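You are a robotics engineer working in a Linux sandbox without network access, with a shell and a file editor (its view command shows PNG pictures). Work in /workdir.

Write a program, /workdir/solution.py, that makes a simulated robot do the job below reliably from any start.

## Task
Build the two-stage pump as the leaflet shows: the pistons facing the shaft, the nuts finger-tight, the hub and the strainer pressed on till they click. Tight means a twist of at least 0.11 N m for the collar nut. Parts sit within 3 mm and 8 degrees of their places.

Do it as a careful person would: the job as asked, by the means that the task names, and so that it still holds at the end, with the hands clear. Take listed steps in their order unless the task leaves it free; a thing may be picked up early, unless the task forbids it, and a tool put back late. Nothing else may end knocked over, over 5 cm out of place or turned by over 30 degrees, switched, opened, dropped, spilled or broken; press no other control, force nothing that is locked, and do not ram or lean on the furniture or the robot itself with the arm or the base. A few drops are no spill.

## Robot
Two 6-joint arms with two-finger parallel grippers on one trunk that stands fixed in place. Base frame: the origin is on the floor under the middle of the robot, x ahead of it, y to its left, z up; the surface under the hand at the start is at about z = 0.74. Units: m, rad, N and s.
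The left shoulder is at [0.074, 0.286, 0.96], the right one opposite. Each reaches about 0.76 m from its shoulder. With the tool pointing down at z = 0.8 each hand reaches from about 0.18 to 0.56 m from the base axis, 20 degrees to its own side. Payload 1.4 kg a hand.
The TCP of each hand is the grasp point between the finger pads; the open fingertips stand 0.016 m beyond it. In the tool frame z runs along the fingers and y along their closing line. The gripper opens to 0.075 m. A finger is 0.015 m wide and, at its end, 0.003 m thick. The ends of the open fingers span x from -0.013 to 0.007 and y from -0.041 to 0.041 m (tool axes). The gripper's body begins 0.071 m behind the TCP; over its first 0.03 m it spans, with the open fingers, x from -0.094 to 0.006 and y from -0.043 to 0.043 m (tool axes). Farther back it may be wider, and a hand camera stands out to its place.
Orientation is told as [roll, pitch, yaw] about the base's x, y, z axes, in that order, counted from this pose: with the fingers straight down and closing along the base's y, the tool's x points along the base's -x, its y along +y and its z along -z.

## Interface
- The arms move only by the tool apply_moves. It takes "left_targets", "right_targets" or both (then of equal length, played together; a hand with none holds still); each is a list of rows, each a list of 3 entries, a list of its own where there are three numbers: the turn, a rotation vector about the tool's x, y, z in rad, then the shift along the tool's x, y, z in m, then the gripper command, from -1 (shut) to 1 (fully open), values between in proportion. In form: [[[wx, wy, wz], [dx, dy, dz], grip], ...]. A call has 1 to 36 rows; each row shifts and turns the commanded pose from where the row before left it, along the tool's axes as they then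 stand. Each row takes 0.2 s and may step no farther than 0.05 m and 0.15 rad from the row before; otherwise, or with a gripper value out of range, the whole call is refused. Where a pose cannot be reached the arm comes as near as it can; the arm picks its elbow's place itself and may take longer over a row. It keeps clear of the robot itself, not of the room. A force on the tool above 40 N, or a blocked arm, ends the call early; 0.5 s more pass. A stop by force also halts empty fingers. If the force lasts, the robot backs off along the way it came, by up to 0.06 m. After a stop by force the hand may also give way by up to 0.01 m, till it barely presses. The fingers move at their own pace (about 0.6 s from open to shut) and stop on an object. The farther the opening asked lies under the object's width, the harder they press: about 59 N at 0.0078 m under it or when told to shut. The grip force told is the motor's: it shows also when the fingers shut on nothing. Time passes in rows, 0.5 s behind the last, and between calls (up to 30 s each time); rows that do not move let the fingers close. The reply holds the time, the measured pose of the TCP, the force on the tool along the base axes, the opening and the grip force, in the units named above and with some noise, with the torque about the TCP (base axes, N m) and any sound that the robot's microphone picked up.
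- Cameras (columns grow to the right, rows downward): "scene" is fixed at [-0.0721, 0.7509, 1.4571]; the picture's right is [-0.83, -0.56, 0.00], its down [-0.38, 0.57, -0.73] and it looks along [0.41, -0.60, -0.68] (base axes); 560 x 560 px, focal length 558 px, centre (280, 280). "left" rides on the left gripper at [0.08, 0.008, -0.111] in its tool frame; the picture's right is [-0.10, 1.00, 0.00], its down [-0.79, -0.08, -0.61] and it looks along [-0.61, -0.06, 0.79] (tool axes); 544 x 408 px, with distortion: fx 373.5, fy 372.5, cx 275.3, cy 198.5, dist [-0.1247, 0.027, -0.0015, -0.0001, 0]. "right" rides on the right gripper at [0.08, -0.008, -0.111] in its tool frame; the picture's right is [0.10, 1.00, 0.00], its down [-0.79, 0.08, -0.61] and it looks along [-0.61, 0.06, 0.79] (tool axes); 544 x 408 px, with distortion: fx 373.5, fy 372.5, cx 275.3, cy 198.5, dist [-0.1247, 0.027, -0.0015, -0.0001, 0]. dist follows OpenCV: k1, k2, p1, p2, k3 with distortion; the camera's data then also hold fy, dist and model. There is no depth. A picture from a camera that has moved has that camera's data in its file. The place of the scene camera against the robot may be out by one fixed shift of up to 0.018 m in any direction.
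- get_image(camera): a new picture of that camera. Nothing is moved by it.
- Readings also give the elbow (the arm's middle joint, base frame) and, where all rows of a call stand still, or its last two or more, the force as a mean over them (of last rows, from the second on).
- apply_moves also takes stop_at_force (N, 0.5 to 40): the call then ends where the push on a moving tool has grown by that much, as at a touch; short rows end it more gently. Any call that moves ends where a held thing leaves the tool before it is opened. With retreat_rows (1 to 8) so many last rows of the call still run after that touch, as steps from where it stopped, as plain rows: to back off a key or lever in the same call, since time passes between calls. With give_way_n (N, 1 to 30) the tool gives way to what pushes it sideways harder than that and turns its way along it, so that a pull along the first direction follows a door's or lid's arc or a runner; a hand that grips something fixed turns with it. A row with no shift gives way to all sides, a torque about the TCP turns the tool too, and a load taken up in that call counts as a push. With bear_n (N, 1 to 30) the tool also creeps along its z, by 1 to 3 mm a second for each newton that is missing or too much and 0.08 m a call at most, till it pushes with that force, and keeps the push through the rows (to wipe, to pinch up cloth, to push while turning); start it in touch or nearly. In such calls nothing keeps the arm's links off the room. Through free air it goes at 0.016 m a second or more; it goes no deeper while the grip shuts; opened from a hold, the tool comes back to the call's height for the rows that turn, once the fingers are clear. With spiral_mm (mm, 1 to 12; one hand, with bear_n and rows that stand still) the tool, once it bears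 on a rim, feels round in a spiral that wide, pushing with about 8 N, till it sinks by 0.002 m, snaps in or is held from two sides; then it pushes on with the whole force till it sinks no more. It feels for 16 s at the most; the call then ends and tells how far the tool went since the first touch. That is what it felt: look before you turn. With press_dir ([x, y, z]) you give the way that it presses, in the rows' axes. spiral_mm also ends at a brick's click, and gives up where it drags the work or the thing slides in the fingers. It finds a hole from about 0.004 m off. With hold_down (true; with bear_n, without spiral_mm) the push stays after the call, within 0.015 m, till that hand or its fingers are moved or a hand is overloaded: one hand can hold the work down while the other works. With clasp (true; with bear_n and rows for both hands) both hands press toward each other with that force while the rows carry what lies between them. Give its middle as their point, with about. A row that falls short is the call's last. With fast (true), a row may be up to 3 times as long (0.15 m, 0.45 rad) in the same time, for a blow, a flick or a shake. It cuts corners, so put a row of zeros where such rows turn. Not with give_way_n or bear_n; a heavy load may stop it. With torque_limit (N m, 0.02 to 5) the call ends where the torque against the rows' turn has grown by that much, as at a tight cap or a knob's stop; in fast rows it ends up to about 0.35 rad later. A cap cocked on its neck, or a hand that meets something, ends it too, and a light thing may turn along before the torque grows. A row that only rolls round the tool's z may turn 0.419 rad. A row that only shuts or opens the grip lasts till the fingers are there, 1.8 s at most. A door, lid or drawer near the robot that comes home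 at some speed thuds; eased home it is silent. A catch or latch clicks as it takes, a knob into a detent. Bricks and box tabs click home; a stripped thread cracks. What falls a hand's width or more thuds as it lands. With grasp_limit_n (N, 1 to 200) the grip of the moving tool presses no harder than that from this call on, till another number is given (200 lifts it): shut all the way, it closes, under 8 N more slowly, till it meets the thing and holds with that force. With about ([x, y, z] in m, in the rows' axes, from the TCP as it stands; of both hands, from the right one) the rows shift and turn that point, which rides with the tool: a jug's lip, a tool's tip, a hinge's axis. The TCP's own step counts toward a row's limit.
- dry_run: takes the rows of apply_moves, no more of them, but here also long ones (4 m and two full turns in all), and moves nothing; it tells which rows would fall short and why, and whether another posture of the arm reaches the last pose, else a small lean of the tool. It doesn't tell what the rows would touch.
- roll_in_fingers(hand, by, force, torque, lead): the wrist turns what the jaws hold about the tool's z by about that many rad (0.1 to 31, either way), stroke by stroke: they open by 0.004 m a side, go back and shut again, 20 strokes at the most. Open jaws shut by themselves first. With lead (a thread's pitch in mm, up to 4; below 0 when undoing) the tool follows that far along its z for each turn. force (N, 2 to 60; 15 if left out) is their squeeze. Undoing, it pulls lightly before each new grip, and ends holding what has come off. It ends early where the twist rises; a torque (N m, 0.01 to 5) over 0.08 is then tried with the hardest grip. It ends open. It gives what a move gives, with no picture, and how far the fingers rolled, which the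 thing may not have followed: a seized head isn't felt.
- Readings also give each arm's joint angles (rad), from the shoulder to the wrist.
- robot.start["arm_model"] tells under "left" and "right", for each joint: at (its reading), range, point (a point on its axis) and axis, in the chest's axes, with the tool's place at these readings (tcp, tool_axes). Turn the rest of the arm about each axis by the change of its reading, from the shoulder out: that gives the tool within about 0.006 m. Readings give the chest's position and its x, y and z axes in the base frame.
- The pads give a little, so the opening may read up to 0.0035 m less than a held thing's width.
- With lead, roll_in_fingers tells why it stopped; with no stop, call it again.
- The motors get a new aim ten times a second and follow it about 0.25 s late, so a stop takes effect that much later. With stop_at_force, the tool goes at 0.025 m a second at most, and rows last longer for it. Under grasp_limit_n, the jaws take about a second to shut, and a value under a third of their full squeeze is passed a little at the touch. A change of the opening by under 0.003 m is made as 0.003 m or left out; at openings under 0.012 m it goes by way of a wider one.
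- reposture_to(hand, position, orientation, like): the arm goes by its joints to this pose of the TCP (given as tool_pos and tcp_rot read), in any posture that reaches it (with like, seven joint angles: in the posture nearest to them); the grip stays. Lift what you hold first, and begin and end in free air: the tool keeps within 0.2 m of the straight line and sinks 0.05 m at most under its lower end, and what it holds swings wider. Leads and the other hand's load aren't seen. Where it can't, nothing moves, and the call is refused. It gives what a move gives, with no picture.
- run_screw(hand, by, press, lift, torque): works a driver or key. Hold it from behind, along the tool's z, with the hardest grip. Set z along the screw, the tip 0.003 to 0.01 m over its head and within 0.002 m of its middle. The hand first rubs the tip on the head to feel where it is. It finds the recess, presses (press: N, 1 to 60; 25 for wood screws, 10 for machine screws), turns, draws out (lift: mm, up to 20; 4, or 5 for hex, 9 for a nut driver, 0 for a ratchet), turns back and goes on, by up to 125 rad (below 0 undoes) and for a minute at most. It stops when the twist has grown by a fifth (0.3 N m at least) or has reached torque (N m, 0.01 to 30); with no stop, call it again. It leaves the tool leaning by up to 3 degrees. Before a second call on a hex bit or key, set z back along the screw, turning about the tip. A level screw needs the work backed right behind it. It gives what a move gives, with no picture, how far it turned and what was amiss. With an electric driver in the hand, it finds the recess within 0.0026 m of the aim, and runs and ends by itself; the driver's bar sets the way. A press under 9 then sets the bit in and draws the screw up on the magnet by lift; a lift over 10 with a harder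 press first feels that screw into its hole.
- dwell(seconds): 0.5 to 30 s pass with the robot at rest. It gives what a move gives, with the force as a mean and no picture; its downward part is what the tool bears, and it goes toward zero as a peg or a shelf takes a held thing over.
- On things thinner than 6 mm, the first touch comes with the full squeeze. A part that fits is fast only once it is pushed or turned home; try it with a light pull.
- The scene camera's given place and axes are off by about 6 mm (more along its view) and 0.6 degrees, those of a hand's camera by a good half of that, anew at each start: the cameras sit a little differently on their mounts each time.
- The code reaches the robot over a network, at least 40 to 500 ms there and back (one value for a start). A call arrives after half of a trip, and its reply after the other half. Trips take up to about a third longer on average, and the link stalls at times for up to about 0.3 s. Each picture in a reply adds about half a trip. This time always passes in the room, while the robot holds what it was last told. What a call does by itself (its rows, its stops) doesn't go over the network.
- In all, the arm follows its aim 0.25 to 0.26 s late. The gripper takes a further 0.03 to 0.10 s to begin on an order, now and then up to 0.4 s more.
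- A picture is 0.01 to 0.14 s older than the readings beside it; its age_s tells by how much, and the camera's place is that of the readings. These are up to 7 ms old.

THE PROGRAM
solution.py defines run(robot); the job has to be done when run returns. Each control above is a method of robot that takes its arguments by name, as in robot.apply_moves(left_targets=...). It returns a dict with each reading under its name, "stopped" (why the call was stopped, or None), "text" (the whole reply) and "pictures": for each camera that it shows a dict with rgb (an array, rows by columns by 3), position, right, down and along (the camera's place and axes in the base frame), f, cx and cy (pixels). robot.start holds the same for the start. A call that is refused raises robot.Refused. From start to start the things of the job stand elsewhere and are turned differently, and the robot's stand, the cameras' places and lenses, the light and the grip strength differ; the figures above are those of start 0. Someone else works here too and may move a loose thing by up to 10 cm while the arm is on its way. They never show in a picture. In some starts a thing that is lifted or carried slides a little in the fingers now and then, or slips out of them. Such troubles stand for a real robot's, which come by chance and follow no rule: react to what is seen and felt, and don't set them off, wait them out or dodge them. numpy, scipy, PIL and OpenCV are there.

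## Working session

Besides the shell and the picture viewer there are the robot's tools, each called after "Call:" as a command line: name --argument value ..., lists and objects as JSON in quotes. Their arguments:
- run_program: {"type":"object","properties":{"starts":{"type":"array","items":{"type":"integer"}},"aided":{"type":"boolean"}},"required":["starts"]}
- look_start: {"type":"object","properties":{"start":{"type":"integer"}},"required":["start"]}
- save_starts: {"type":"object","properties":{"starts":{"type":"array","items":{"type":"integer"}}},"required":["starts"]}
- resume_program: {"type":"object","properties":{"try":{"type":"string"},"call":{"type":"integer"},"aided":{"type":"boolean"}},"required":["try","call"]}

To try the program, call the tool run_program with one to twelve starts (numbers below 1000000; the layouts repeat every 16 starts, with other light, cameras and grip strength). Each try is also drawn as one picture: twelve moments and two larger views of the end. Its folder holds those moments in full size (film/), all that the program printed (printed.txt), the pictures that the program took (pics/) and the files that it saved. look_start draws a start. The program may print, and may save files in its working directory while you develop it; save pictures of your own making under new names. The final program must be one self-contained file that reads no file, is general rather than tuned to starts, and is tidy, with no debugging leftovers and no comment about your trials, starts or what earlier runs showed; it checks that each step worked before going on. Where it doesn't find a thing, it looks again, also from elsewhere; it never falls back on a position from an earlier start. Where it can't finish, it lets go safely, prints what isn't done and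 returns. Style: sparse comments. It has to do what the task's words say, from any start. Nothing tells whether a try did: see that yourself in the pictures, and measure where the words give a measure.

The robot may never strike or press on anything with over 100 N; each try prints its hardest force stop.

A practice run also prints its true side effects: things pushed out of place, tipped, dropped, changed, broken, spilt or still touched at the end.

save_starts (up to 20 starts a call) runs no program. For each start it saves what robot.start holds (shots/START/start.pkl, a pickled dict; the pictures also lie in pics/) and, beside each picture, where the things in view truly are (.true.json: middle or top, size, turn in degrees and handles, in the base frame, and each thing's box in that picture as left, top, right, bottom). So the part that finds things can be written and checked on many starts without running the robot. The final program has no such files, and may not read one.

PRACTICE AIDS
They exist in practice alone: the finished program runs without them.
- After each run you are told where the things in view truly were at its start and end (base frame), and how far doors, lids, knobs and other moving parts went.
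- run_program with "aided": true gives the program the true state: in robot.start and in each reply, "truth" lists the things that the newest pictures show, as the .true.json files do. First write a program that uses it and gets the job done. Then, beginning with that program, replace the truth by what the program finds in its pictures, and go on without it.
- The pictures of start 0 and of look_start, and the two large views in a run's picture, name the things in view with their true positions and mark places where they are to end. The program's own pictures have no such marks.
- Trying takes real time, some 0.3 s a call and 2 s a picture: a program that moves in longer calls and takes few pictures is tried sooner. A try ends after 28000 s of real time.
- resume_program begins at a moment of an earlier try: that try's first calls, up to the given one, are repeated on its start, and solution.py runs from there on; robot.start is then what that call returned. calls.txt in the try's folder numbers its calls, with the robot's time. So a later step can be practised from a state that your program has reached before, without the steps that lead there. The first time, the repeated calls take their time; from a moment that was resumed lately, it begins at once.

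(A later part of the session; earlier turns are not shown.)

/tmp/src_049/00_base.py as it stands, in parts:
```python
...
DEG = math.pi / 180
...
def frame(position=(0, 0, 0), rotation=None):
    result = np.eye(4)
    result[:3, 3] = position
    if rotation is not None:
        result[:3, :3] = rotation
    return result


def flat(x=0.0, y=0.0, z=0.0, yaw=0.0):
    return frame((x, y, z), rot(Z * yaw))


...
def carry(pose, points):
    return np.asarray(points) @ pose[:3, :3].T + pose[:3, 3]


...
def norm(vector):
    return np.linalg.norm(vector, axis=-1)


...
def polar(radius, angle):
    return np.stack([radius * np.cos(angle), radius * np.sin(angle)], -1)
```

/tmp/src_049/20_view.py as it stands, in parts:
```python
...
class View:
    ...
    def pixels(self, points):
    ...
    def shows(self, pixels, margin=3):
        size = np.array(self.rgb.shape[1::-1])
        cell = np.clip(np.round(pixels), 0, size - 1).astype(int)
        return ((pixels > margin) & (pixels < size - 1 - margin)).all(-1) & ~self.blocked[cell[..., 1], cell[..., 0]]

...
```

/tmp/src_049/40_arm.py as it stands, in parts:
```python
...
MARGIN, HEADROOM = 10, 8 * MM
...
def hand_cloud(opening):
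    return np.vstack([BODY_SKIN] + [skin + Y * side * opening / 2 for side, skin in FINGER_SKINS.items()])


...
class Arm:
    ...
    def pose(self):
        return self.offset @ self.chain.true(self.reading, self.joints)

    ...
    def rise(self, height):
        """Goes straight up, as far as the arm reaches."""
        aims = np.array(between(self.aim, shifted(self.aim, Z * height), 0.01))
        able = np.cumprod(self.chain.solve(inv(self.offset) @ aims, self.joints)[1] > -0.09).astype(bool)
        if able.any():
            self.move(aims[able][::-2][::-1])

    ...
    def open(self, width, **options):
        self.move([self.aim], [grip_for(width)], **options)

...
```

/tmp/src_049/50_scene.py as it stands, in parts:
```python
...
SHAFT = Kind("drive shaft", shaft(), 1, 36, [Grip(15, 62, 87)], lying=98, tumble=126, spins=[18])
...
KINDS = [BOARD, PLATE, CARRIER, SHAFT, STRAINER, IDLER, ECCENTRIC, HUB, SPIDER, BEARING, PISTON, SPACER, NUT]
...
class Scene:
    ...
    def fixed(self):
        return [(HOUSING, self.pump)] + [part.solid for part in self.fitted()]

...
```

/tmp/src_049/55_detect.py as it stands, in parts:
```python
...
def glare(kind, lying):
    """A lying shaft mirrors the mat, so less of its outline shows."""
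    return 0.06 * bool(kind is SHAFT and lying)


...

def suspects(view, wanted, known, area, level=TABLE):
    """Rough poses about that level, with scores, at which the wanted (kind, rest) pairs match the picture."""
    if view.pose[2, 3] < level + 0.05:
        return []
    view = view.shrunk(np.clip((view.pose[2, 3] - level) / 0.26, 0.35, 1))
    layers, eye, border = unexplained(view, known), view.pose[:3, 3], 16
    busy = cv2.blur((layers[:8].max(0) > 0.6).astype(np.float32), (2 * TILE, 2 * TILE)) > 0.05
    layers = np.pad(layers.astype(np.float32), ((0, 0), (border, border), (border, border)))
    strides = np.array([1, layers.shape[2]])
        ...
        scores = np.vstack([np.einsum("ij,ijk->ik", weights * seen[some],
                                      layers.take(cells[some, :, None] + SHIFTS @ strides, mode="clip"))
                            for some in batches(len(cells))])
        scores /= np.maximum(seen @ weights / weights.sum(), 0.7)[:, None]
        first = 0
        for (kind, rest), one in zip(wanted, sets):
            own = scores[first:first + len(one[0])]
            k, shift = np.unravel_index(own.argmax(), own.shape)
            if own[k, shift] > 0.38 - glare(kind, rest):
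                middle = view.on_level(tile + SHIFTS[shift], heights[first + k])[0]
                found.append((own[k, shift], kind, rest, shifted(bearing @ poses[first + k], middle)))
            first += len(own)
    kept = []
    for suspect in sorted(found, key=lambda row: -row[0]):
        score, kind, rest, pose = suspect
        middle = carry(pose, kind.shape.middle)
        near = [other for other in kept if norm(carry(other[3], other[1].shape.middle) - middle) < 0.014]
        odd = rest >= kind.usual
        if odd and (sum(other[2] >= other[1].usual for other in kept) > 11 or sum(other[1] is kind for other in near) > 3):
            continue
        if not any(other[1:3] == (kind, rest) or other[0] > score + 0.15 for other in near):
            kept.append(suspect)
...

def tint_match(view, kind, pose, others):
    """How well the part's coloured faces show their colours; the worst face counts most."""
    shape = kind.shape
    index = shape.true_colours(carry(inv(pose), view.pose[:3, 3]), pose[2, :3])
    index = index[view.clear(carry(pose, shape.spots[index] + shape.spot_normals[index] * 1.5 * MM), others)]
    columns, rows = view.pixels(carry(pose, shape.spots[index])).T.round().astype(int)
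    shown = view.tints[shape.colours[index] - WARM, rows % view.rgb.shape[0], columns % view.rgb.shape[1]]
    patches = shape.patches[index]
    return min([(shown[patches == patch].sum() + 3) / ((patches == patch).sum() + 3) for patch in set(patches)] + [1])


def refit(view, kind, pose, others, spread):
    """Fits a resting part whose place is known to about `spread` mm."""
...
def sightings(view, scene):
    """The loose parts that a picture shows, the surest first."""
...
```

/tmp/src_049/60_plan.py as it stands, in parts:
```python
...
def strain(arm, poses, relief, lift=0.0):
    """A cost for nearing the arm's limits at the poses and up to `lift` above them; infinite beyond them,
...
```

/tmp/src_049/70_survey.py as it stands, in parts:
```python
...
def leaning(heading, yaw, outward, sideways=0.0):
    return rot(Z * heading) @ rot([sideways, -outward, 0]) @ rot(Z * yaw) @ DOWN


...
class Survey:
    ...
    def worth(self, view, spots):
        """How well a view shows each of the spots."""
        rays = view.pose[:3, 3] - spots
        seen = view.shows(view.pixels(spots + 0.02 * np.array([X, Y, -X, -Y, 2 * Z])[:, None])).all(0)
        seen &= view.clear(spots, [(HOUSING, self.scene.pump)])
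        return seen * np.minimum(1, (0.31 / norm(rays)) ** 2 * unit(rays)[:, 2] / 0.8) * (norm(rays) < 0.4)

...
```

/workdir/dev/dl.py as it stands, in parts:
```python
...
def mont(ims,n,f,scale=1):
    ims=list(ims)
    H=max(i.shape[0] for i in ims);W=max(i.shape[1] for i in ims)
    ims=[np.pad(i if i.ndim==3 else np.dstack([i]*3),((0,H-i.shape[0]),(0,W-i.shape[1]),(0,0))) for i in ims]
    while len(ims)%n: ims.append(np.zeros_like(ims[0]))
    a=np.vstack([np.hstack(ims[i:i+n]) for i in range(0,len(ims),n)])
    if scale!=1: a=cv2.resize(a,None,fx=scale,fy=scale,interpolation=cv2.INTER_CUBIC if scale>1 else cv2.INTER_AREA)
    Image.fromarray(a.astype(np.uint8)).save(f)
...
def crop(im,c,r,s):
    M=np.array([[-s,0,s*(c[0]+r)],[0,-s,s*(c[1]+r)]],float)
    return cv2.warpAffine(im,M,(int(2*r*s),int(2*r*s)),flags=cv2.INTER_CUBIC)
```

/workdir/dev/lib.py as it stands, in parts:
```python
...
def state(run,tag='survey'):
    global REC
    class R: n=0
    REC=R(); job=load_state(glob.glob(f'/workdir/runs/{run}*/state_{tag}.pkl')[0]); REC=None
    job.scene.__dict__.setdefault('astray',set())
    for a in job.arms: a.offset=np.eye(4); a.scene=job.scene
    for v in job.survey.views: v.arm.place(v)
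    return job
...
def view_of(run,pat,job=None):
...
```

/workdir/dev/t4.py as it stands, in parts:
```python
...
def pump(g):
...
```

View /workdir/runs/050_start97/film.png

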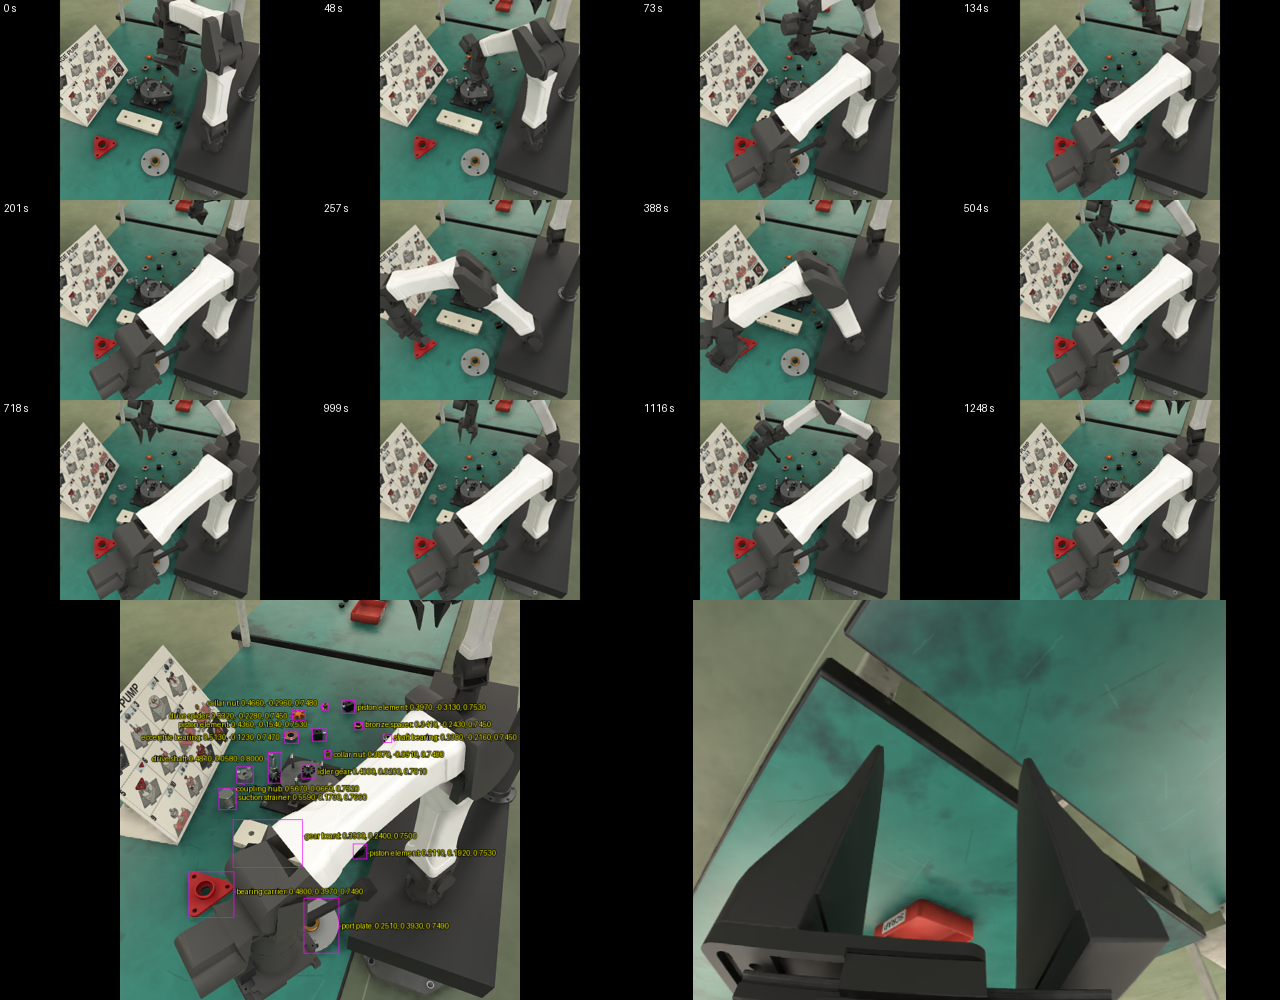

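```bash
cd /workdir/dev; cat > t90.py <<'E'
from lib import *
job=state('050_start97','cal'); sc=job.scene
true=flat(0.483,0.052,0.75)
ims=[]
for f in sorted(glob.glob('/workdir/runs/050_start97/v/*')):
    n=f.split('/')[-1]
    if int(n[:4])>200 or not('stock' in n or n.startswith('0049')): continue
    v=view_of('050_start97',n,job)
    mid=carry(true,SHAFT.shape.middle)
    px=v.pixels(carry(true,SHAFT.shape.hull))
    if v.shows(px).mean()<0.6 or norm(mid-v.pose[:3,3])>0.45: continue
    best=max(((refit(v,SHAFT,true@flat(yaw=y),sc.fixed(),3),y) for y in np.arange(0,360,60)*DEG),key=lambda p:p[0].quality)
    fit=best[0]
    sus=[(round(float(s[0]),2),s[1].name,s[2]) for s in suspects(v,[(k,r) for k in KINDS for r in range(k.usual)],sc.fixed(),sc.in_reach) if norm(v.pixels(carry(s[3],s[1].shape.middle)[None])[0]-px.mean(0))<30]
    print(n,'range %.2f'%norm(mid-v.pose[:3,3]),'q %.2f w %.2f n %d'%(fit.quality,fit.weakest,fit.count),(fit.state*1e3).round(1)[:3],sus,[(p.kind.name,round(p.belief,2)) for p in sightings(v,sc) if norm(p.middle-mid)<0.04],flush=True)
    c=px.mean(0); ims.append(crop(v.rgb,c,70,2))
mont(ims,5,'/workdir/tmp/v.png')
E
python t90.py
```

```text
0049_0001_pump.pkl range 0.26 q 0.52 w 0.48 n 316 [-0.4  1.4  2.5] [(0.42, 'drive shaft', 0)] [('drive shaft', np.float64(0.87))]
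0049_0002_pump.pkl range 0.39 q 0.45 w 0.38 n 353 [-0.2  1.   2.1] [] []
0049_0007_pump.pkl range 0.25 q 0.33 w 0.30 n 350 [-0.   0.8  1.4] [] []
0049_0008_pump.pkl range 0.30 q 0.34 w 0.28 n 339 [1.6 0.4 1.4] [] []
0087_0028_stock.pkl range 0.31 q 0.48 w 0.46 n 288 [0.3 1.3 1.2] [] []
0114_0043_stock.pkl range 0.38 q 0.44 w 0.41 n 372 [0.7 0.7 2.6] [] []
0135_0056_stock.pkl range 0.28 q 0.34 w 0.30 n 350 [-0.5  1.4  2.7] [] []
0176_0074_stock.pkl range 0.22 q 0.36 w 0.33 n 218 [-0.   1.3  1.3] [] []
0199_0088_stock.pkl range 0.23 q 0.38 w 0.35 n 346 [-0.2  1.3  1.8] [] []
```

View /workdir/tmp/v.png

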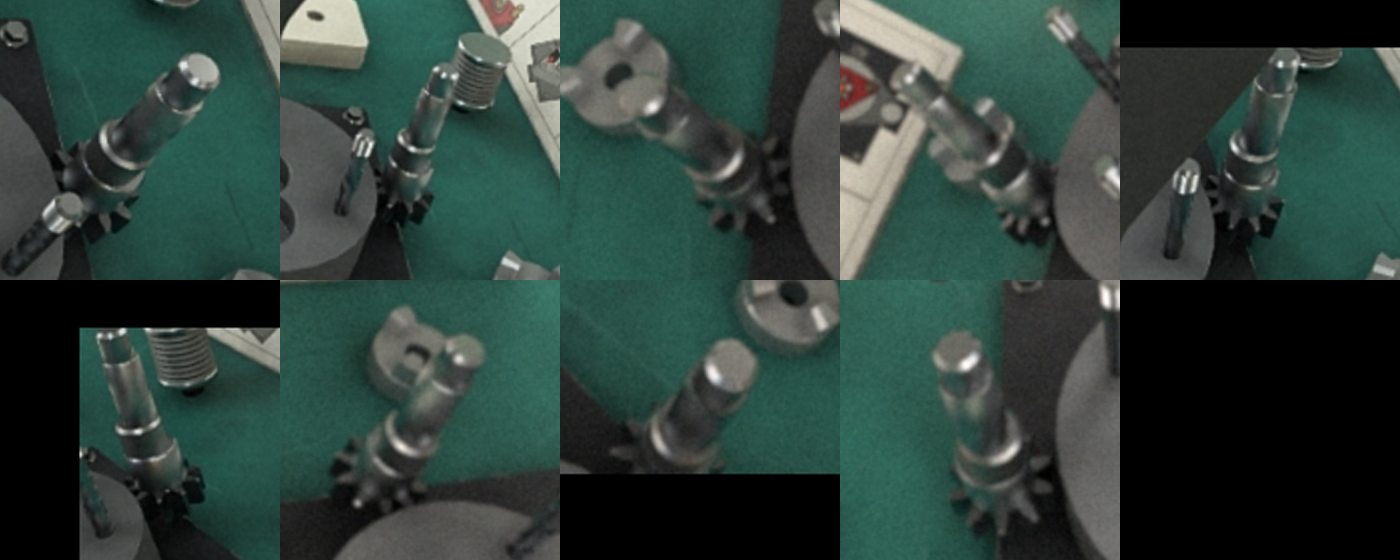

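```bash
cd /workdir/dev; cat > t91.py <<'E'
from lib import *
import re as _re
src=open('/workdir/src/55_detect.py').read().replace('0.38 - glare(kind, rest)','0.2')
src=src[src.index('def suspects'):src.index('def tint_match')].replace('def suspects','def suspects2').replace('    kept = []\n','    return sorted(found,key=lambda r:-r[0])\n    kept = []\n',1)
exec(src)
job=state('050_start97','cal'); sc=job.scene
true=flat(0.483,0.052,0.75)
for f in sorted(glob.glob('/workdir/runs/050_start97/v/*')):
    n=f.split('/')[-1]
    if int(n[:4])>200 or not('stock' in n or n.startswith('0049')): continue
    v=view_of('050_start97',n,job)
    mid=carry(true,SHAFT.shape.middle)
    px=v.pixels(carry(true,SHAFT.shape.hull))
    if v.shows(px).mean()<0.3 or norm(mid-v.pose[:3,3])>0.45: continue
    t=time.time(); S=suspects2(v,[(SHAFT,0)],sc.fixed(),sc.in_reach); t=time.time()-t
    d=[norm(v.pixels(carry(s[3],s[1].shape.middle)[None])[0]-v.pixels(mid[None])[0]) for s in S]
    print(n,'shown %.2f range %.2f'%(v.shows(px).mean(),norm(mid-v.pose[:3,3])),'t %.1f'%t,'true',[(i,round(float(s[0]),2),round(e)) for i,(s,e) in enumerate(zip(S,d)) if e<12][:2],'top',[round(float(s[0]),2) for s in S[:6]],len(S),flush=True)
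E
python t91.py; cat ../src/20_view.py
```

```text
0049_0001_pump.pkl shown 1.00 range 0.26 t 0.2 true [(0, 0.42, 3), (2, 0.28, 8)] top [0.42, 0.29, 0.28, 0.25, 0.21, 0.2] 6
0049_0002_pump.pkl shown 1.00 range 0.39 t 0.0 true [] top [] 0
0049_0005_pump.pkl shown 0.32 range 0.27 t 0.1 true [] top [0.32, 0.28, 0.27, 0.24] 4
0049_0006_pump.pkl shown 0.44 range 0.43 t 0.0 true [] top [0.25, 0.24] 2
0049_0007_pump.pkl shown 1.00 range 0.25 t 0.1 true [(0, 0.35, 2)] top [0.35, 0.27, 0.23, 0.21] 4
0049_0008_pump.pkl shown 1.00 range 0.30 t 0.1 true [(0, 0.33, 2), (1, 0.31, 3)] top [0.33, 0.31, 0.22] 3
0087_0028_stock.pkl shown 0.78 range 0.31 t 0.1 true [(0, 0.33, 3), (3, 0.25, 6)] top [0.33, 0.29, 0.27, 0.25, 0.21, 0.2] 6
0089_0030_stock.pkl shown 0.48 range 0.37 t 0.1 true [] top [] 0
0102_0037_stock.pkl shown 0.53 range 0.26 t 0.1 true [(0, 0.47, 2), (6, 0.26, 2)] top [0.47, 0.32, 0.3, 0.27, 0.26, 0.26] 19
0114_0043_stock.pkl shown 0.86 range 0.38 t 0.1 true [] top [0.24] 1
0122_0048_stock.pkl shown 0.48 range 0.39 t 0.1 true [] top [] 0
0135_0056_stock.pkl shown 1.00 range 0.28 t 0.1 true [(0, 0.35, 2)] top [0.35, 0.26, 0.24, 0.24, 0.23, 0.22] 10
0171_0072_stock.pkl shown 0.45 range 0.36 t 0.1 true [] top [0.29, 0.28, 0.26, 0.26, 0.24, 0.24] 12
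0176_0074_stock.pkl shown 0.70 range 0.22 t 0.1 true [(0, 0.37, 5), (1, 0.34, 5)] top [0.37, 0.34, 0.34, 0.32, 0.3, 0.29] 20
0199_0088_stock.pkl shown 1.00 range 0.23 t 0.1 true [(0, 0.36, 1), (1, 0.35, 3)] top [0.36, 0.35, 0.29, 0.26, 0.24, 0.23] 11
# ---------------------------------------------------------------- pictures and model fitting

def behind_trunk(eyes, points):
    """Whether the edge of the trunk's plate hides each point from its eye."""
    above, depth = eyes[..., 2] - 0.87, eyes[..., 2] - points[..., 2]
    edge = eyes + (points - eyes) * (above / np.maximum(depth, MM))[..., None]
    return (above > 0) & (depth > above) & (edge[..., 0] < 0.176) & (np.abs(edge[..., 1]) < 0.45)


class View:
    """A picture with the pose of its camera; `blocked` marks the pixels that show the fingers."""

    def __init__(self, picture):
        self.rgb = picture["rgb"][:290]
        axes = np.array([picture["right"], picture["down"], picture["along"]], float).T
        self.told = frame(picture["position"], Rotation.from_matrix(axes).as_matrix())
        self.pose = self.told
        self.focal = np.array([picture["f"], picture.get("fy", picture["f"])])
        self.centre = np.array([picture["cx"], picture["cy"]])
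        self.dist = np.array(picture.get("dist", np.zeros(5)), float)
        self.blocked = np.zeros(self.rgb.shape[:2], bool)
        self._slopes = self._tints = None

    def shrunk(self, scale):
        small = copy.copy(self)
        small.rgb = cv2.resize(self.rgb, None, fx=scale, fy=scale, interpolation=cv2.INTER_AREA)
        small.blocked = cv2.resize(self.blocked.astype(np.uint8), small.rgb.shape[1::-1]) > 0
        small.focal, small.centre = self.focal * scale, (self.centre + 0.5) * scale - 0.5
        small._slopes = small._tints = None
        return small

    @property
    def slopes(self):
        if self._slopes is None:
            tone = cv2.GaussianBlur(np.sqrt(self.rgb.astype(np.float32) + 10) * 16, (0, 0), 0.6)
            self._slopes = [cv2.Scharr(tone, cv2.CV_32F, *order, scale=1 / 32) for order in ((1, 0), (0, 1))]
        return self._slopes

    @property
    def tints(self):
        """How WARM and how GREY each pixel is; the green mat is neither."""
        if self._tints is None:
            red, green, blue = np.moveaxis(cv2.GaussianBlur(self.rgb.astype(np.float32), (0, 0), 0.7), 2, 0)
            total = red + green + blue + 40
            warm = np.clip(((red - blue) / total - 0.06) / 0.07, 0, 1)
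            mat = np.clip(((green - red) / total - 0.02) / 0.05, 0, 1)
            self._tints = np.array([warm, 1 - np.maximum(warm, mat)])
        return self._tints

    def layers(self):
        """How much of an edge lies near each pixel, for eight directions of its normal; then WARM and GREY."""
        gx, gy = self.slopes
        xx, xy, yy = (cv2.transform(product, np.full((1, 3), 1 / 3)) for product in (gx * gx, gx * gy, gy * gy))
        edges = []
        for cos, sin in polar(1.0, np.arange(8) * math.pi / 8).tolist():
            across = xx * cos ** 2 + xy * (2 * cos * sin) + yy * sin ** 2
            edge = cv2.dilate((across / (xx + yy + 1e-6)) ** 3 * across / (across + 36), np.ones((3, 3)))
            edges.append(cv2.GaussianBlur(edge, (0, 0), 0.9))
        return np.concatenate([np.array(edges) - 0.5 * np.roll(edges, 4, 0), self.tints]) * ~self.blocked

    def pixels(self, points):
        local = (points - self.pose[:3, 3]) @ self.pose[:3, :3]
        x, y = np.moveaxis(np.clip(local[..., :2] / np.maximum(local[..., 2:], 1e-3), -1.3, 1.3), -1, 0)
        k1, k2, p1, p2, k3 = self.dist
        r2 = x * x + y * y
        gain = 1 + r2 * (k1 + r2 * (k2 + r2 * k3))
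        return np.stack([x * gain + 2 * p1 * x * y + p2 * (r2 + 2 * x * x),
                         y * gain + p1 * (r2 + 2 * y * y) + 2 * p2 * x * y], -1) * self.focal + self.centre

    def on_level(self, pixels, height):
        matrix = np.array([[self.focal[0], 0, self.centre[0]], [0, self.focal[1], self.centre[1]], [0, 0, 1]])
        plain = cv2.undistortPoints(np.array(pixels, float).reshape(-1, 1, 2), matrix, self.dist)[:, 0]
        rays = np.c_[plain, np.ones(len(plain))] @ self.pose[:3, :3].T
        return self.pose[:3, 3] + rays * ((height - self.pose[2, 3]) / np.minimum(rays[:, 2], -1e-3))[:, None]

    def normals(self, points, tangents):
        """The pixels of edge samples, their normals in the picture and their lengths in pixels to the metre."""
        pixels = self.pixels(points)
        along = (self.pixels(points + tangents * 1e-4) - pixels) * 1e4
        return pixels, unit(along)[..., ::-1] * [1, -1], norm(along)

    def shows(self, pixels, margin=3):
        size = np.array(self.rgb.shape[1::-1])
        cell = np.clip(np.round(pixels), 0, size - 1).astype(int)
        return ((pixels > margin) & (pixels < size - 1 - margin)).all(-1) & ~self.blocked[cell[..., 1], cell[..., 0]]

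    def clear(self, points, others):
        """Which of the points are in the picture and hidden by none of the (shape, pose) pairs."""
        seen = self.shows(self.pixels(points)) & ~behind_trunk(self.pose[:3, 3], points)
        for shape, pose in others:
            if seen.any():
                back = inv(pose)
                seen[seen] = ~shape.hides(carry(back, points[seen]), carry(back, self.pose[:3, 3]))
        return seen

    def edges(self, shape, pose, others=()):
        """Visible edge samples of a shape: their indices, places, pixels, normals in the picture and weights."""
        index = shape.outline(carry(inv(pose), self.pose[:3, 3]))
        index = index[self.clear(carry(pose, shape.points[index] + shape.away[index] * 1.3 * MM), others)]
        points = carry(pose, shape.points[index])
        pixels, normals, length = self.normals(points, shape.tangents[index] @ pose[:3, :3].T)
        length = np.minimum(length * norm(points - self.pose[:3, 3]) / self.focal[0], 1)
        return index, points, pixels, normals, shape.weights[index] * length

    def crossings(self, pixels, normals, reach):
        """Offsets and strengths of the picture's edges that lie across each normal."""
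        offsets = np.arange(-reach - 0.5, reach + 0.6, 0.5)
        grid = (pixels[:, None] + normals[:, None] * offsets[:, None]).astype(np.float32)
        gx, gy = (cv2.remap(slope, grid, None, cv2.INTER_LINEAR) for slope in self.slopes)
        across = ((gx * normals[:, :1, None] + gy * normals[:, 1:, None]) ** 2).mean(2)
        power = np.sqrt(across)
        left, middle, right = power[:, :-2], power[:, 1:-1], power[:, 2:]
        aligned = (across / ((gx ** 2 + gy ** 2).mean(2) + 1e-6))[:, 1:-1] ** 2
        strength = (middle > left) & (middle >= right) & self.shows(grid[:, 1:-1], 1)
        strength = strength * aligned * middle ** 2 / (middle ** 2 + 5.0 ** 2)
        return offsets[1:-1] + 0.25 * (left - right) / np.minimum(left - 2 * middle + right, -1e-6), strength


class Fit:
    """The pose at which some shapes lie on the edges of the pictures.

    Each sight is (view, shape, pose, others). All poses are moved alike: by `move`, a twist in the frame `about`
    whose expected size is `sigma`.
    """

    def __init__(self, sights, about, sigma, reaches=(6, 3, 2), start=None):
        sigma = np.maximum(sigma, 1e-7)
        prior = np.diag(sigma ** -2.0)
        state = np.zeros(6) if start is None else np.array(start, float)
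        self.quality, self.weakest, self.count, self.info = 0.0, 0.0, 0.0, np.zeros((6, 6))
        for reach in reaches:
            rows = [row for row in (self._rows(sight, about, state, reach) for sight in sights) if row]
            if not rows:
                break
            jacobian, offsets, strength, weight, normals = (np.concatenate(column) for column in zip(*rows))
            step = np.zeros(6)
            for blur in np.geomspace(reach * 0.55, max(0.6, reach * 0.2), 7):
                pull = strength * np.exp(-0.5 * ((offsets - (jacobian @ step)[:, None]) / blur) ** 2)
                total = pull.sum(1)
                aim = (pull * offsets).sum(1) / (total + 1e-9)
                trust = weight * total / (total + 0.25) / (1.5 + blur) ** 2
                self.info = jacobian.T @ (jacobian * trust[:, None])
                step = np.linalg.solve(self.info + prior, jacobian.T @ (trust * aim) - prior @ state)
            state = state + step
            match = (strength * np.exp(-0.5 * (offsets - (jacobian @ step)[:, None]) ** 2 / 0.9 ** 2)).max(1)
            self.count = weight.sum()
            self.quality = (weight * match).sum() / (self.count + 5)
            shares = weight * (polar(1.0, np.arange(6) * math.pi / 6) @ normals.T) ** 4
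            self.weakest = (shares @ match / (shares.sum(1) + 2)).min()
        self.state = state
        self.spread = np.sqrt(np.diag(np.linalg.inv(self.info + prior)))
        self.move = about @ twist(state) @ inv(about)

    @staticmethod
    def _rows(sight, about, state, reach):
        view, shape, pose, others = sight
        moved = about @ twist(state)
        move = moved @ inv(about)
        _, points, pixels, normals, weight = view.edges(shape, move @ pose, others)
        if len(points) == 0:
            return None
        axes = about[:3, :3].T
        nudges = [np.broadcast_to(axis, points.shape) for axis in axes]
        nudges += [np.cross(axis, points - moved[:3, 3]) for axis in axes]
        jacobian = np.stack([((view.pixels(points + 1e-5 * nudge) - pixels) * normals).sum(1) * 1e5
                             for nudge in nudges], 1)
        return (jacobian, *view.crossings(pixels, normals, reach), weight, normals)


def layer_of(normals):
    return np.round(np.arctan2(normals[..., 1], normals[..., 0]) * 8 / math.pi).astype(int) % 8


def best_fit(sights, about, sigma, reaches, starts, enough=1.0):
    best = None
    for start in starts:
        fit = Fit(sights, about, sigma, reaches, start)
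        if best is None or fit.quality > best.quality:
            best = fit
        if best.quality > enough:
            break
    return best


def scatter(sigma, count):
    return np.vstack([np.zeros(6), np.random.default_rng(0).normal(0, sigma, (count - 1, 6))])


def sizes(shift, turn):
    return np.r_[np.broadcast_to(shift, 3) * MM, np.broadcast_to(turn, 3) * DEG]
```

```bash
cd /workdir/dev; cat > t92.py <<'E'
from lib import *
job=state('050_start97','cal'); sc=job.scene; sv=job.survey
spots=sv.spots(); tot=[np.zeros(len(spots)) for _ in range(3)]
for f in sorted(glob.glob('/workdir/runs/050_start97/v/*')):
    n=f.split('/')[-1]
    if int(n[:4])>137 or not('stock' in n or n.startswith('0049')): continue
    v=view_of('050_start97',n,job); k=(int(n[:4])>72)+(int(n[:4])>102)
    tot[k]+=sv.worth(v,spots)
best=np.zeros(len(spots))
for arm in sv.arms:
    poses = np.array([frame(np.r_[arm.chain.shoulder[:2] + polar(radius, heading), 0.91], leaning(heading, yaw * DEG, outward)) for heading in (np.arange(-90, 91, 15)) * DEG for radius in (0.2, 0.27, 0.34, 0.41, 0.48) for yaw in np.arange(-80, 81, 40) for outward in (-0.25, 0, 0.25)])
    view = copy.copy(arm.sight)
    poses = poses[sv.blanket.rise(poses, hand_cloud(0), MARGIN) < -0.01]
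    for pose in poses[strain(arm, poses, sv.blanket) < 0.9]:
        view.pose = pose @ arm.mount; best=np.maximum(best,sv.worth(view,spots))
xs=sorted(set(spots[:,0].round(3)))[::-1]; ys=sorted(set(spots[:,1].round(3)))[::-1]
def pr(*ms):
    for x in xs:
        print('%.2f'%x,'  '.join(''.join((lambda w:'%d'%min(w*5,9) if w>0.01 else '.')(m[(abs(spots[:,0]-x)<1e-3)&(abs(spots[:,1]-y)<1e-3)][0]) for y in ys) for m in ms))
pr(tot[0],sum(tot),best); print(len(spots),sc.pump[:2,3])
E
python t92.py
```

```text
0.68 33255333333..33222....222233..3333222222222  3589999999736999972533798999988899999889888  3334444444444433444333233344434444444444443
0.65 33359644444.3333222..2223333..3333335522332  9999999999939999999868899999999999999999999  3334454444554444444333333344544445544445444
0.62 4376974455444433325.22333344444444338566333  9999999999999999999999999999999999999999999  4444555555555555554443434445555555555555544
0.60 4887632755775444355522337745555544669667743  9999999999999999999999999999999999999999999  4455555555555555555444444555555555555555555
0.57 998833326887754466688977997555555547377884.  9999999999999999999999999999999999999999999  5555555555555555555455555555555555555555555
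0.55 999443874338799999699999999755555558389999.  9999999999999999999999999999999999999999999  5555555555555555555555555555555555555555555
0.53 9954448544333999997999999999525233484999972  9999999999999999999999999999999999999999999  5555555555555555555555555555555555555555555
0.50 9999945554435599999999999999836334459999887  9999999999999999999999999999999999999999999  5555555555555555555555555555555555555555555
0.47 5999949855466699999959999999666734459999883  9999999999999999999999999999999999999999999  5555555555555555555555555555555555555555555
0.45 5999549855443599995999899999797784555999933  9999999999999999999999999999999999999999999  5555555555555555555555555555555555555555555
0.42 5999949855..3699999999999998799999555999443  9999999999999999999999999999999999999999999  5555555555555555555555555555555555555555555
0.40 .59999998..34679999999999998899999999999887  5999999999999999999999999999999999999999999  5555555555555555555555555555555555555555555
0.38 .599999988635979999999999999878849999999987  5999999999999999999999999999999999999999999  5555555555555555555555555555555555555555555
0.35 ..99999999983553788999798759999944555999444  9999999999999999999999999999999999999999999  5555555555555555555555555555555555555555555
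0.33 3449559889987969899999999639999894559999554  9999999999999999999999999999999999999999999  5555555555555555555555555555555555555555555
0.30 4459949899987663459999999977897899559999955  9999999999999999999999999999999999999999999  5555555555555555555555555555555555555555555
0.28 4559998899987663449999999998897899959999955  9999999999999999999999999999999999999999999  5555555555555555555555555555555555555555555
0.25 4559998999887733349999999958844555999999995  9999999999999999999999999999999999999999999  5555555555555555555555555555555555555555555
0.23 5555559998887633344979999855344555599999943  9999999999999999999999999999999999999999999  5555555555555555555555555555555555555555555
0.20 55555555888774.23...23999755344555555554433  9999999999999999989999999999999999999999999  5555555555555555555555555555555555555555555
860 [0.4  0.05]
```

```bash
cd /workdir; for r in runs/039_* runs/042_* runs/043_* runs/047_* runs/050_*; do m=$(grep -E '^ *[0-9]+ missing' $r/log.txt | sed 's/^ *[0-9]* missing //' | tr '\n' '|'); s=$(grep -E 'SEARCH' $r/log.txt | sed 's/^ *[0-9]* SEARCH //; s/ \[.*//' | tr '\n' ','); w=$(grep -B1 'STATE survey' $r/log.txt | head -1 | grep -oE "\('[a-z ]+', [01]\.[0-9]\)" | tr '\n' ' '); n=$(grep 'STATE survey' $r/log.txt | awk '{print $1}'); echo "$(basename $r) $n M:$m W:$w S:$s"; done | cut -c1-200
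```

```text
039_start33 92 M:drive shaft| W:('drive shaft', 0.9)  S:drive shaft,bearing carrier,coupling hub,
039_start34 118 M:drive shaft|drive shaft| W:('collar nut', 1.8) ('drive shaft', 1.0)  S:piston element,suction strainer,suction strainer,
039_start36 74 M: W:('bearing carrier', 1.9) ('drive shaft', 1.8) ('collar nut', 1.6)  S:
039_start38 90 M:drive shaft suction strainer| W:('collar nut', 1.5) ('drive shaft', 1.4) ('collar nut', 1.1)  S:
039_start41 68 M: W:('collar nut', 1.8) ('drive shaft', 1.7) ('bearing carrier', 1.7) ('idler gear', 1.7) ('suction strainer', 1.1)  S:
039_start43 81 M:collar nut| W:('collar nut', 1.9) ('suction strainer', 1.8) ('collar nut', 0.8)  S:bearing carrier,bearing carrier,suction strainer,suction strainer,suction strainer,
039_start45 97 M:drive shaft bronze spacer| W:('drive shaft', 1.8) ('bronze spacer', 1.3) ('collar nut', 0.9)  S:
039_start48 95 M:collar nut| W:('idler gear', 1.9) ('collar nut', 1.5) ('collar nut', 1.0)  S:port plate,collar nut,
039_start51 69 M: W:('drive shaft', 1.8) ('piston element', 1.6) ('piston element', 1.1)  S:idler gear,
039_start58 127 M:collar nut|collar nut| W:('collar nut', 1.2)  S:
042_start49 98 M:collar nut| W:('bronze spacer', 1.9) ('collar nut', 1.6)  S:eccentric bearing,piston element,
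042_start50 73 M: W:('collar nut', 1.8) ('collar nut', 1.5) ('drive spider', 1.5) ('drive shaft', 1.1) ('collar nut', 0.9)  S:piston element,piston element,
042_start52 66 M: W:('port plate', 1.7) ('collar nut', 1.2) ('bearing carrier', 1.0) ('drive shaft', 0.8)  S:piston element,collar nut,
042_start53 100 M:drive shaft| W:('piston element', 1.8) ('drive shaft', 1.4)  S:
042_start54 68 M: W:('coupling hub', 1.8) ('collar nut', 1.7) ('port plate', 1.7) ('collar nut', 1.5)  S:
042_start55 73 M: W:('coupling hub', 1.8) ('bearing carrier', 1.8) ('collar nut', 1.4) ('collar nut', 1.4) ('suction strainer', 1.1) ('piston element', 1.1) ('piston element', 1.0)  S:bearing carrier,
042_start56 74 M: W:('collar nut', 1.9) ('bronze spacer', 1.8) ('drive shaft', 1.4) ('collar nut', 1.3)  S:piston element,bearing carrier,
042_start57 72 M: W:('bronze spacer', 1.5) ('drive shaft', 1.5) ('collar nut', 1.3) ('collar nut', 1.0) ('suction strainer', 0.9)  S:
042_start59 83 M:collar nut| W:('collar nut', 0.8)  S:collar nut,
042_start60 67 M: W:('coupling hub', 1.4) ('piston element', 1.3)  S:collar nut,
042_start61 67 M: W:('coupling hub', 1.9) ('bronze spacer', 1.8) ('collar nut', 1.4) ('drive shaft', 1.2) ('collar nut', 0.9)  S:drive shaft,drive shaft,port plate,piston element,collar nut,
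042_start62 66 M: W:('bearing carrier', 1.9) ('drive shaft', 1.9) ('port plate', 1.7) ('collar nut', 1.3) ('coupling hub', 1.3)  S:port plate,piston element,
043_start63 77 M:drive shaft| W:('drive shaft', 1.6) ('bearing carrier', 1.6) ('idler gear', 1.6) ('port plate', 1.4)  S:
043_start64 71 M: W:('bearing carrier', 1.9) ('collar nut', 1.8) ('collar nut', 1.1) ('idler gear', 0.9)  S:
043_start65  M: W: S:
043_start66 69 M: W:('drive shaft', 1.7) ('coupling hub', 1.1) ('drive spider', 1.0) ('collar nut', 0.8) ('collar nut', 0.8)  S:
043_start67 67 M: W:('idler gear', 1.9) ('piston element', 1.8) ('bronze spacer', 1.6) ('collar nut', 1.6) ('piston element', 1.5) ('suction strainer', 1.4) ('drive spider', 1.2) ('drive shaft', 1.0) 
043_start68 67 M: W:('collar nut', 1.8) ('drive shaft', 1.7) ('piston element', 1.4) ('collar nut', 1.0) ('drive spider', 0.9) ('collar nut', 0.9)  S:
043_start69 68 M: W:('shaft bearing', 1.5) ('piston element', 1.1) ('collar nut', 1.1)  S:port plate,
043_start70 71 M: W:('collar nut', 1.8) ('port plate', 1.6) ('collar nut', 1.6) ('drive shaft', 1.6) ('collar nut', 1.4) ('suction strainer', 1.4) ('piston element', 1.2) ('piston element', 1.1)  S:su
043_start71 69 M: W:('collar nut', 1.7) ('suction strainer', 1.4) ('collar nut', 1.3) ('piston element', 1.3) ('piston element', 1.2)  S:
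043_start72 68 M: W:('collar nut', 1.5) ('bronze spacer', 1.5) ('coupling hub', 1.1) ('drive shaft', 0.9) ('collar nut', 0.8) ('collar nut', 0.8)  S:collar nut,
043_start73 106 M:suction strainer| W:('bronze spacer', 1.9) ('suction strainer', 0.9)  S:
043_start74 64 M: W:('port plate', 1.7) ('collar nut', 1.4) ('suction strainer', 1.2)  S:
047_start75 97 M:drive shaft| W:('collar nut', 1.9) ('drive spider', 1.3) ('drive shaft', 1.1)  S:
047_start76 100 M:drive shaft| W:('drive shaft', 1.4)  S:piston element,piston element,piston element,shaft bearing,coupling hub,
047_start77 90 M:drive shaft| W:('piston element', 1.5) ('drive shaft', 1.5) ('collar nut', 1.4) ('collar nut', 1.4)  S:
047_start79 75 M: W:('piston element', 1.9) ('collar nut', 1.8)  S:piston element,bearing carrier,
047_start80 90 M:port plate collar nut| W:('bearing carrier', 1.5) ('idler gear', 1.5)  S:
047_start81 69 M: W:('collar nut', 1.7) ('drive spider', 1.1) ('collar nut', 0.9)  S:
047_start82 66 M: W:('bearing carrier', 1.9) ('collar nut', 1.9) ('collar nut', 1.8) ('coupling hub', 1.8) ('collar nut', 1.7) ('suction strainer', 1.3) ('drive shaft', 0.9)  S:port plate,piston eleme
047_start83 118 M:drive shaft|drive shaft| W:('drive shaft', 1.3)  S:idler gear,bearing carrier,bearing carrier,
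047_start84 65 M: W:('drive shaft', 1.8) ('piston element', 1.4) ('collar nut', 1.0) ('collar nut', 1.0) ('drive spider', 0.9)  S:piston element,bearing carrier,
047_start86 68 M: W:('bearing carrier', 1.8) ('port plate', 1.6) ('piston element', 1.4) ('piston element', 1.3)  S:coupling hub,
047_start88 135 M:drive shaft collar nut|drive shaft|drive shaft| W:('drive shaft', 0.5)  S:bronze spacer,
047_start90 75 M:collar nut| W:('piston element', 1.8) ('drive shaft', 1.7) ('collar nut', 1.0) ('collar nut', 0.8)  S:piston element,
050_start100 68 M: W:('bearing carrier', 1.7) ('collar nut', 1.5) ('drive shaft', 1.4) ('collar nut', 1.2)  S:piston element,
050_start101 98 M:collar nut| W:('piston element', 1.9) ('collar nut', 1.1)  S:
050_start102 79 M:collar nut| W:('drive shaft', 1.9) ('suction strainer', 1.8) ('collar nut', 1.6) ('collar nut', 1.5)  S:suction strainer,drive spider,
050_start91 138 M:collar nut|collar nut|collar nut| W:('collar nut', 0.6)  S:drive shaft,port plate,collar nut,collar nut,
050_start92 73 M: W:('suction strainer', 1.7) ('piston element', 1.2) ('drive shaft', 1.1) ('collar nut', 1.0)  S:
050_start93 65 M: W:('drive shaft', 1.8) ('port plate', 1.6) ('collar nut', 1.5) ('bearing carrier', 1.5) ('collar nut', 1.2) ('collar nut', 1.0)  S:
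050_start94 94 M:port plate| W:('port plate', 1.5)  S:
050_start95 93 M:drive shaft| W:('drive shaft', 1.2)  S:idler gear,
050_start96 72 M: W:('collar nut', 1.9) ('collar nut', 1.6) ('idler gear', 1.2)  S:
050_start97 137 M:drive shaft collar nut|drive shaft|drive shaft| W:('drive shaft', 0.6)  S:drive shaft,drive shaft,drive shaft,drive shaft,drive shaft,
050_start98 82 M:drive shaft| W:('collar nut', 1.9) ('collar nut', 1.8) ('drive shaft', 1.7) ('piston element', 1.2) ('collar nut', 0.9)  S:
050_start99 107 M:drive shaft idler gear| W:('idler gear', 1.5)  S:bearing carrier,bearing carrier,
```

```bash
cd /workdir/dev; cat dl.py | head -40; sed -n '1,/^class Part/p' ../src/50_scene.py | sed -n '/^class Kind/,$p' | cut -c1-200
```

```text
import pickle, glob, numpy as np, cv2
from PIL import Image
np.set_printoptions(precision=4,suppress=True,linewidth=200)
def load(n,s=None):
    d=glob.glob(f'/workdir/runs/{n:03d}_start'+('*' if s is None else str(s)))[0]
    L=pickle.load(open(d+'/log.pkl','rb')); P=[]; last=None
    for name,kw,r in L:
        if 'left_tool_pos' in r: last=r
        if name=='get_image':
            c=kw['camera']; p=dict(r['pictures'][c]); p.update(cam=c,tag=r.get('tag'),truth=r.get('truth'),read=last); P.append(p)
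    return L,P
def mont(ims,n,f,scale=1):
    ims=list(ims)
    H=max(i.shape[0] for i in ims);W=max(i.shape[1] for i in ims)
    ims=[np.pad(i if i.ndim==3 else np.dstack([i]*3),((0,H-i.shape[0]),(0,W-i.shape[1]),(0,0))) for i in ims]
    while len(ims)%n: ims.append(np.zeros_like(ims[0]))
    a=np.vstack([np.hstack(ims[i:i+n]) for i in range(0,len(ims),n)])
    if scale!=1: a=cv2.resize(a,None,fx=scale,fy=scale,interpolation=cv2.INTER_CUBIC if scale>1 else cv2.INTER_AREA)
    Image.fromarray(a.astype(np.uint8)).save(f)
def proj(p,X):
    X=np.atleast_2d(X)-p['position']
    x=X@p['right']/(X@p['along']); y=X@p['down']/(X@p['along'])
    if 'dist' in p:
        k1,k2,p1,p2,k3=p['dist']; r2=x*x+y*y; f=1+k1*r2+k2*r2*r2
        x,y=x*f+2*p1*x*y+p2*(r2+2*x*x), y*f+p1*(r2+2*y*y)+2*p2*x*y
    return np.c_[x*p['f']+p['cx'],y*p.get('fy',p['f'])+p['cy']]
def crop(im,c,r,s):
    M=np.array([[-s,0,s*(c[0]+r)],[0,-s,s*(c[1]+r)]],float)
    return cv2.warpAffine(im,M,(int(2*r*s),int(2*r*s)),flags=cv2.INTER_CUBIC)
class Kind:
    """A sort of part. It looks the same after a turn by `period` (0: round). It is fitted by its first grip.
    It may be found `lying` at a tilt, and after a fall at any tilt up to `tumble`, on the sides given by `spins`.
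    A flat part may have a `bore`, opening at that height, by which it can be dragged."""

    def __init__(self, name, pieces, count, period, grips, lying=0, tumble=180, spins=(0,), bore=0, step=1.2):
        self.name, self.count, self.period, self.grips, self.bore = name, count, period * DEG, grips, bore * MM
        self.shape = Shape(pieces, step, step / 2.4)
        self.skin, self.cloud = self.shape.skin(0.75 * step), self.shape.skin(4)
        self.height, self.radius = self.shape.high[2], norm(self.shape.hull[:, :2]).max()
        self.crown = self.cloud[self.cloud[:, 2] > 0.4 * self.height]
        usual = [(0, 0)] + [(lying, spins[0])] * (lying > 0)
        others = [(tilt, spin) for tilt in range(18, tumble + 1, 18) for spin in spins[:1 if tilt == 180 else None]]
        self.usual = len(usual)
        self.rests = [self.rest(rot(Y * tilt * DEG) @ rot(Z * spin * DEG)) for tilt, spin in usual + others]

    def rest(self, rotation):
        """The pose on level ground with the middle over the origin."""
        pose = frame(rotation=rotation) @ frame(-self.shape.middle)
        return shifted(pose, -Z * carry(pose, self.shape.hull)[:, 2].min())


IDLER = Kind("idler gear", gear() + rod(6, 20, 41.5, 1.5, GREY), 1, 36,
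             [Grip(12, 26, 40, deep=24.8), Grip(34.5, 13, 23.4, range(0, 360, 12))], spins=[18])
SHAFT = Kind("drive shaft", shaft(), 1, 36, [Grip(15, 62, 87)], lying=98, tumble=126, spins=[18])
PLATE = Kind("port plate", port_plate(), 1, 360, [Grip(37, 9, 17.6), Wall(18.4, 11.8, 8, 17.6)], tumble=36, bore=17.6)
ECCENTRIC = Kind("eccentric bearing", bearing(20, 16.4, 12.6, 9.85, 13.8, WARM), 1, 0,
                 [Grip(40, 3, 13.8), Wall(20, 9.85, 1, 13.8)], tumble=90, bore=13.8)
PISTON = Kind("piston element", piston(), 3, 360,
              [Grip(24, 11, 25.7, (0, 180), (-1, 0), deep=3), Grip(39.1, 10, 22, (90,), (0, 5.1)), Ends(25.7, 4)],
              spins=(90, 270, 0, 180))
CARRIER = Kind("bearing carrier", carrier(), 1, 120, [Grip(43, 10, 19), Wall(21.4, 17.85, 8.5, 19)],
               tumble=54, spins=(0, 30, 60, 90), bore=10)
NUT = Kind("collar nut", nut(), 3, 60,
           [Grip(13, 7, 16, range(30, 360, 60), deep=3), Grip(14, 5, 16, range(0, 180, 15), slack=3.8, deep=3),
            Ends(16, 1)])
BEARING = Kind("shaft bearing", bearing(17.5, 14.8, 10.5, 7.7, 10.8, GREY), 1, 0,
               [Grip(35, 4.4, 10.8, deep=2.2)], tumble=90, bore=10.8)
SPACER = Kind("bronze spacer", [Prism(circle(11.9), 0, 9.7, WARM, rims=(0.6, 1)), hole(circle(7.8), 0, 9.7, rims=(0.3, 1))],
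              1, 0, [Grip(24, 2.5, 9.7)], tumble=90, bore=9.7)
HUB = Kind("coupling hub", hub(), 1, 120,
           [Grip(40, 3.5, 13), Grip(8.7, 14, 24, (90, 210, 330), (0, -15.3), 3.5), Ends(13, 16), Ends(25, 15)],
           spins=(0, 30, 60, 90))
STRAINER = Kind("suction strainer", strainer(), 1, 0, [Grip(35, 30, 52, deep=18), Ends(52.4, 1)], lying=90)
SPIDER = Kind("drive spider", spider(), 1, 60,
              [Grip(40, 3.5, 10.3, range(0, 360, 60)), Grip(6.3, 0.5, 10.3, range(30, 360, 60), (18, 0), 3)],
              tumble=90, spins=(0, 30))
BOARD = Kind("gear board", gear_board(), 1, 180, [], tumble=0, step=2.5)
KINDS = [BOARD, PLATE, CARRIER, SHAFT, STRAINER, IDLER, ECCENTRIC, HUB, SPIDER, BEARING, PISTON, SPACER, NUT]
HOUSING = Shape(housing(), 2.5, 1.0)
HOUSING_SKIN = HOUSING.skin(1.0)
PLATE_HOLES, PLATE_BOSS = Shape(plate_holes()), Shape([Prism(circle(18.4), 7, 17.6)])


class Part:
```

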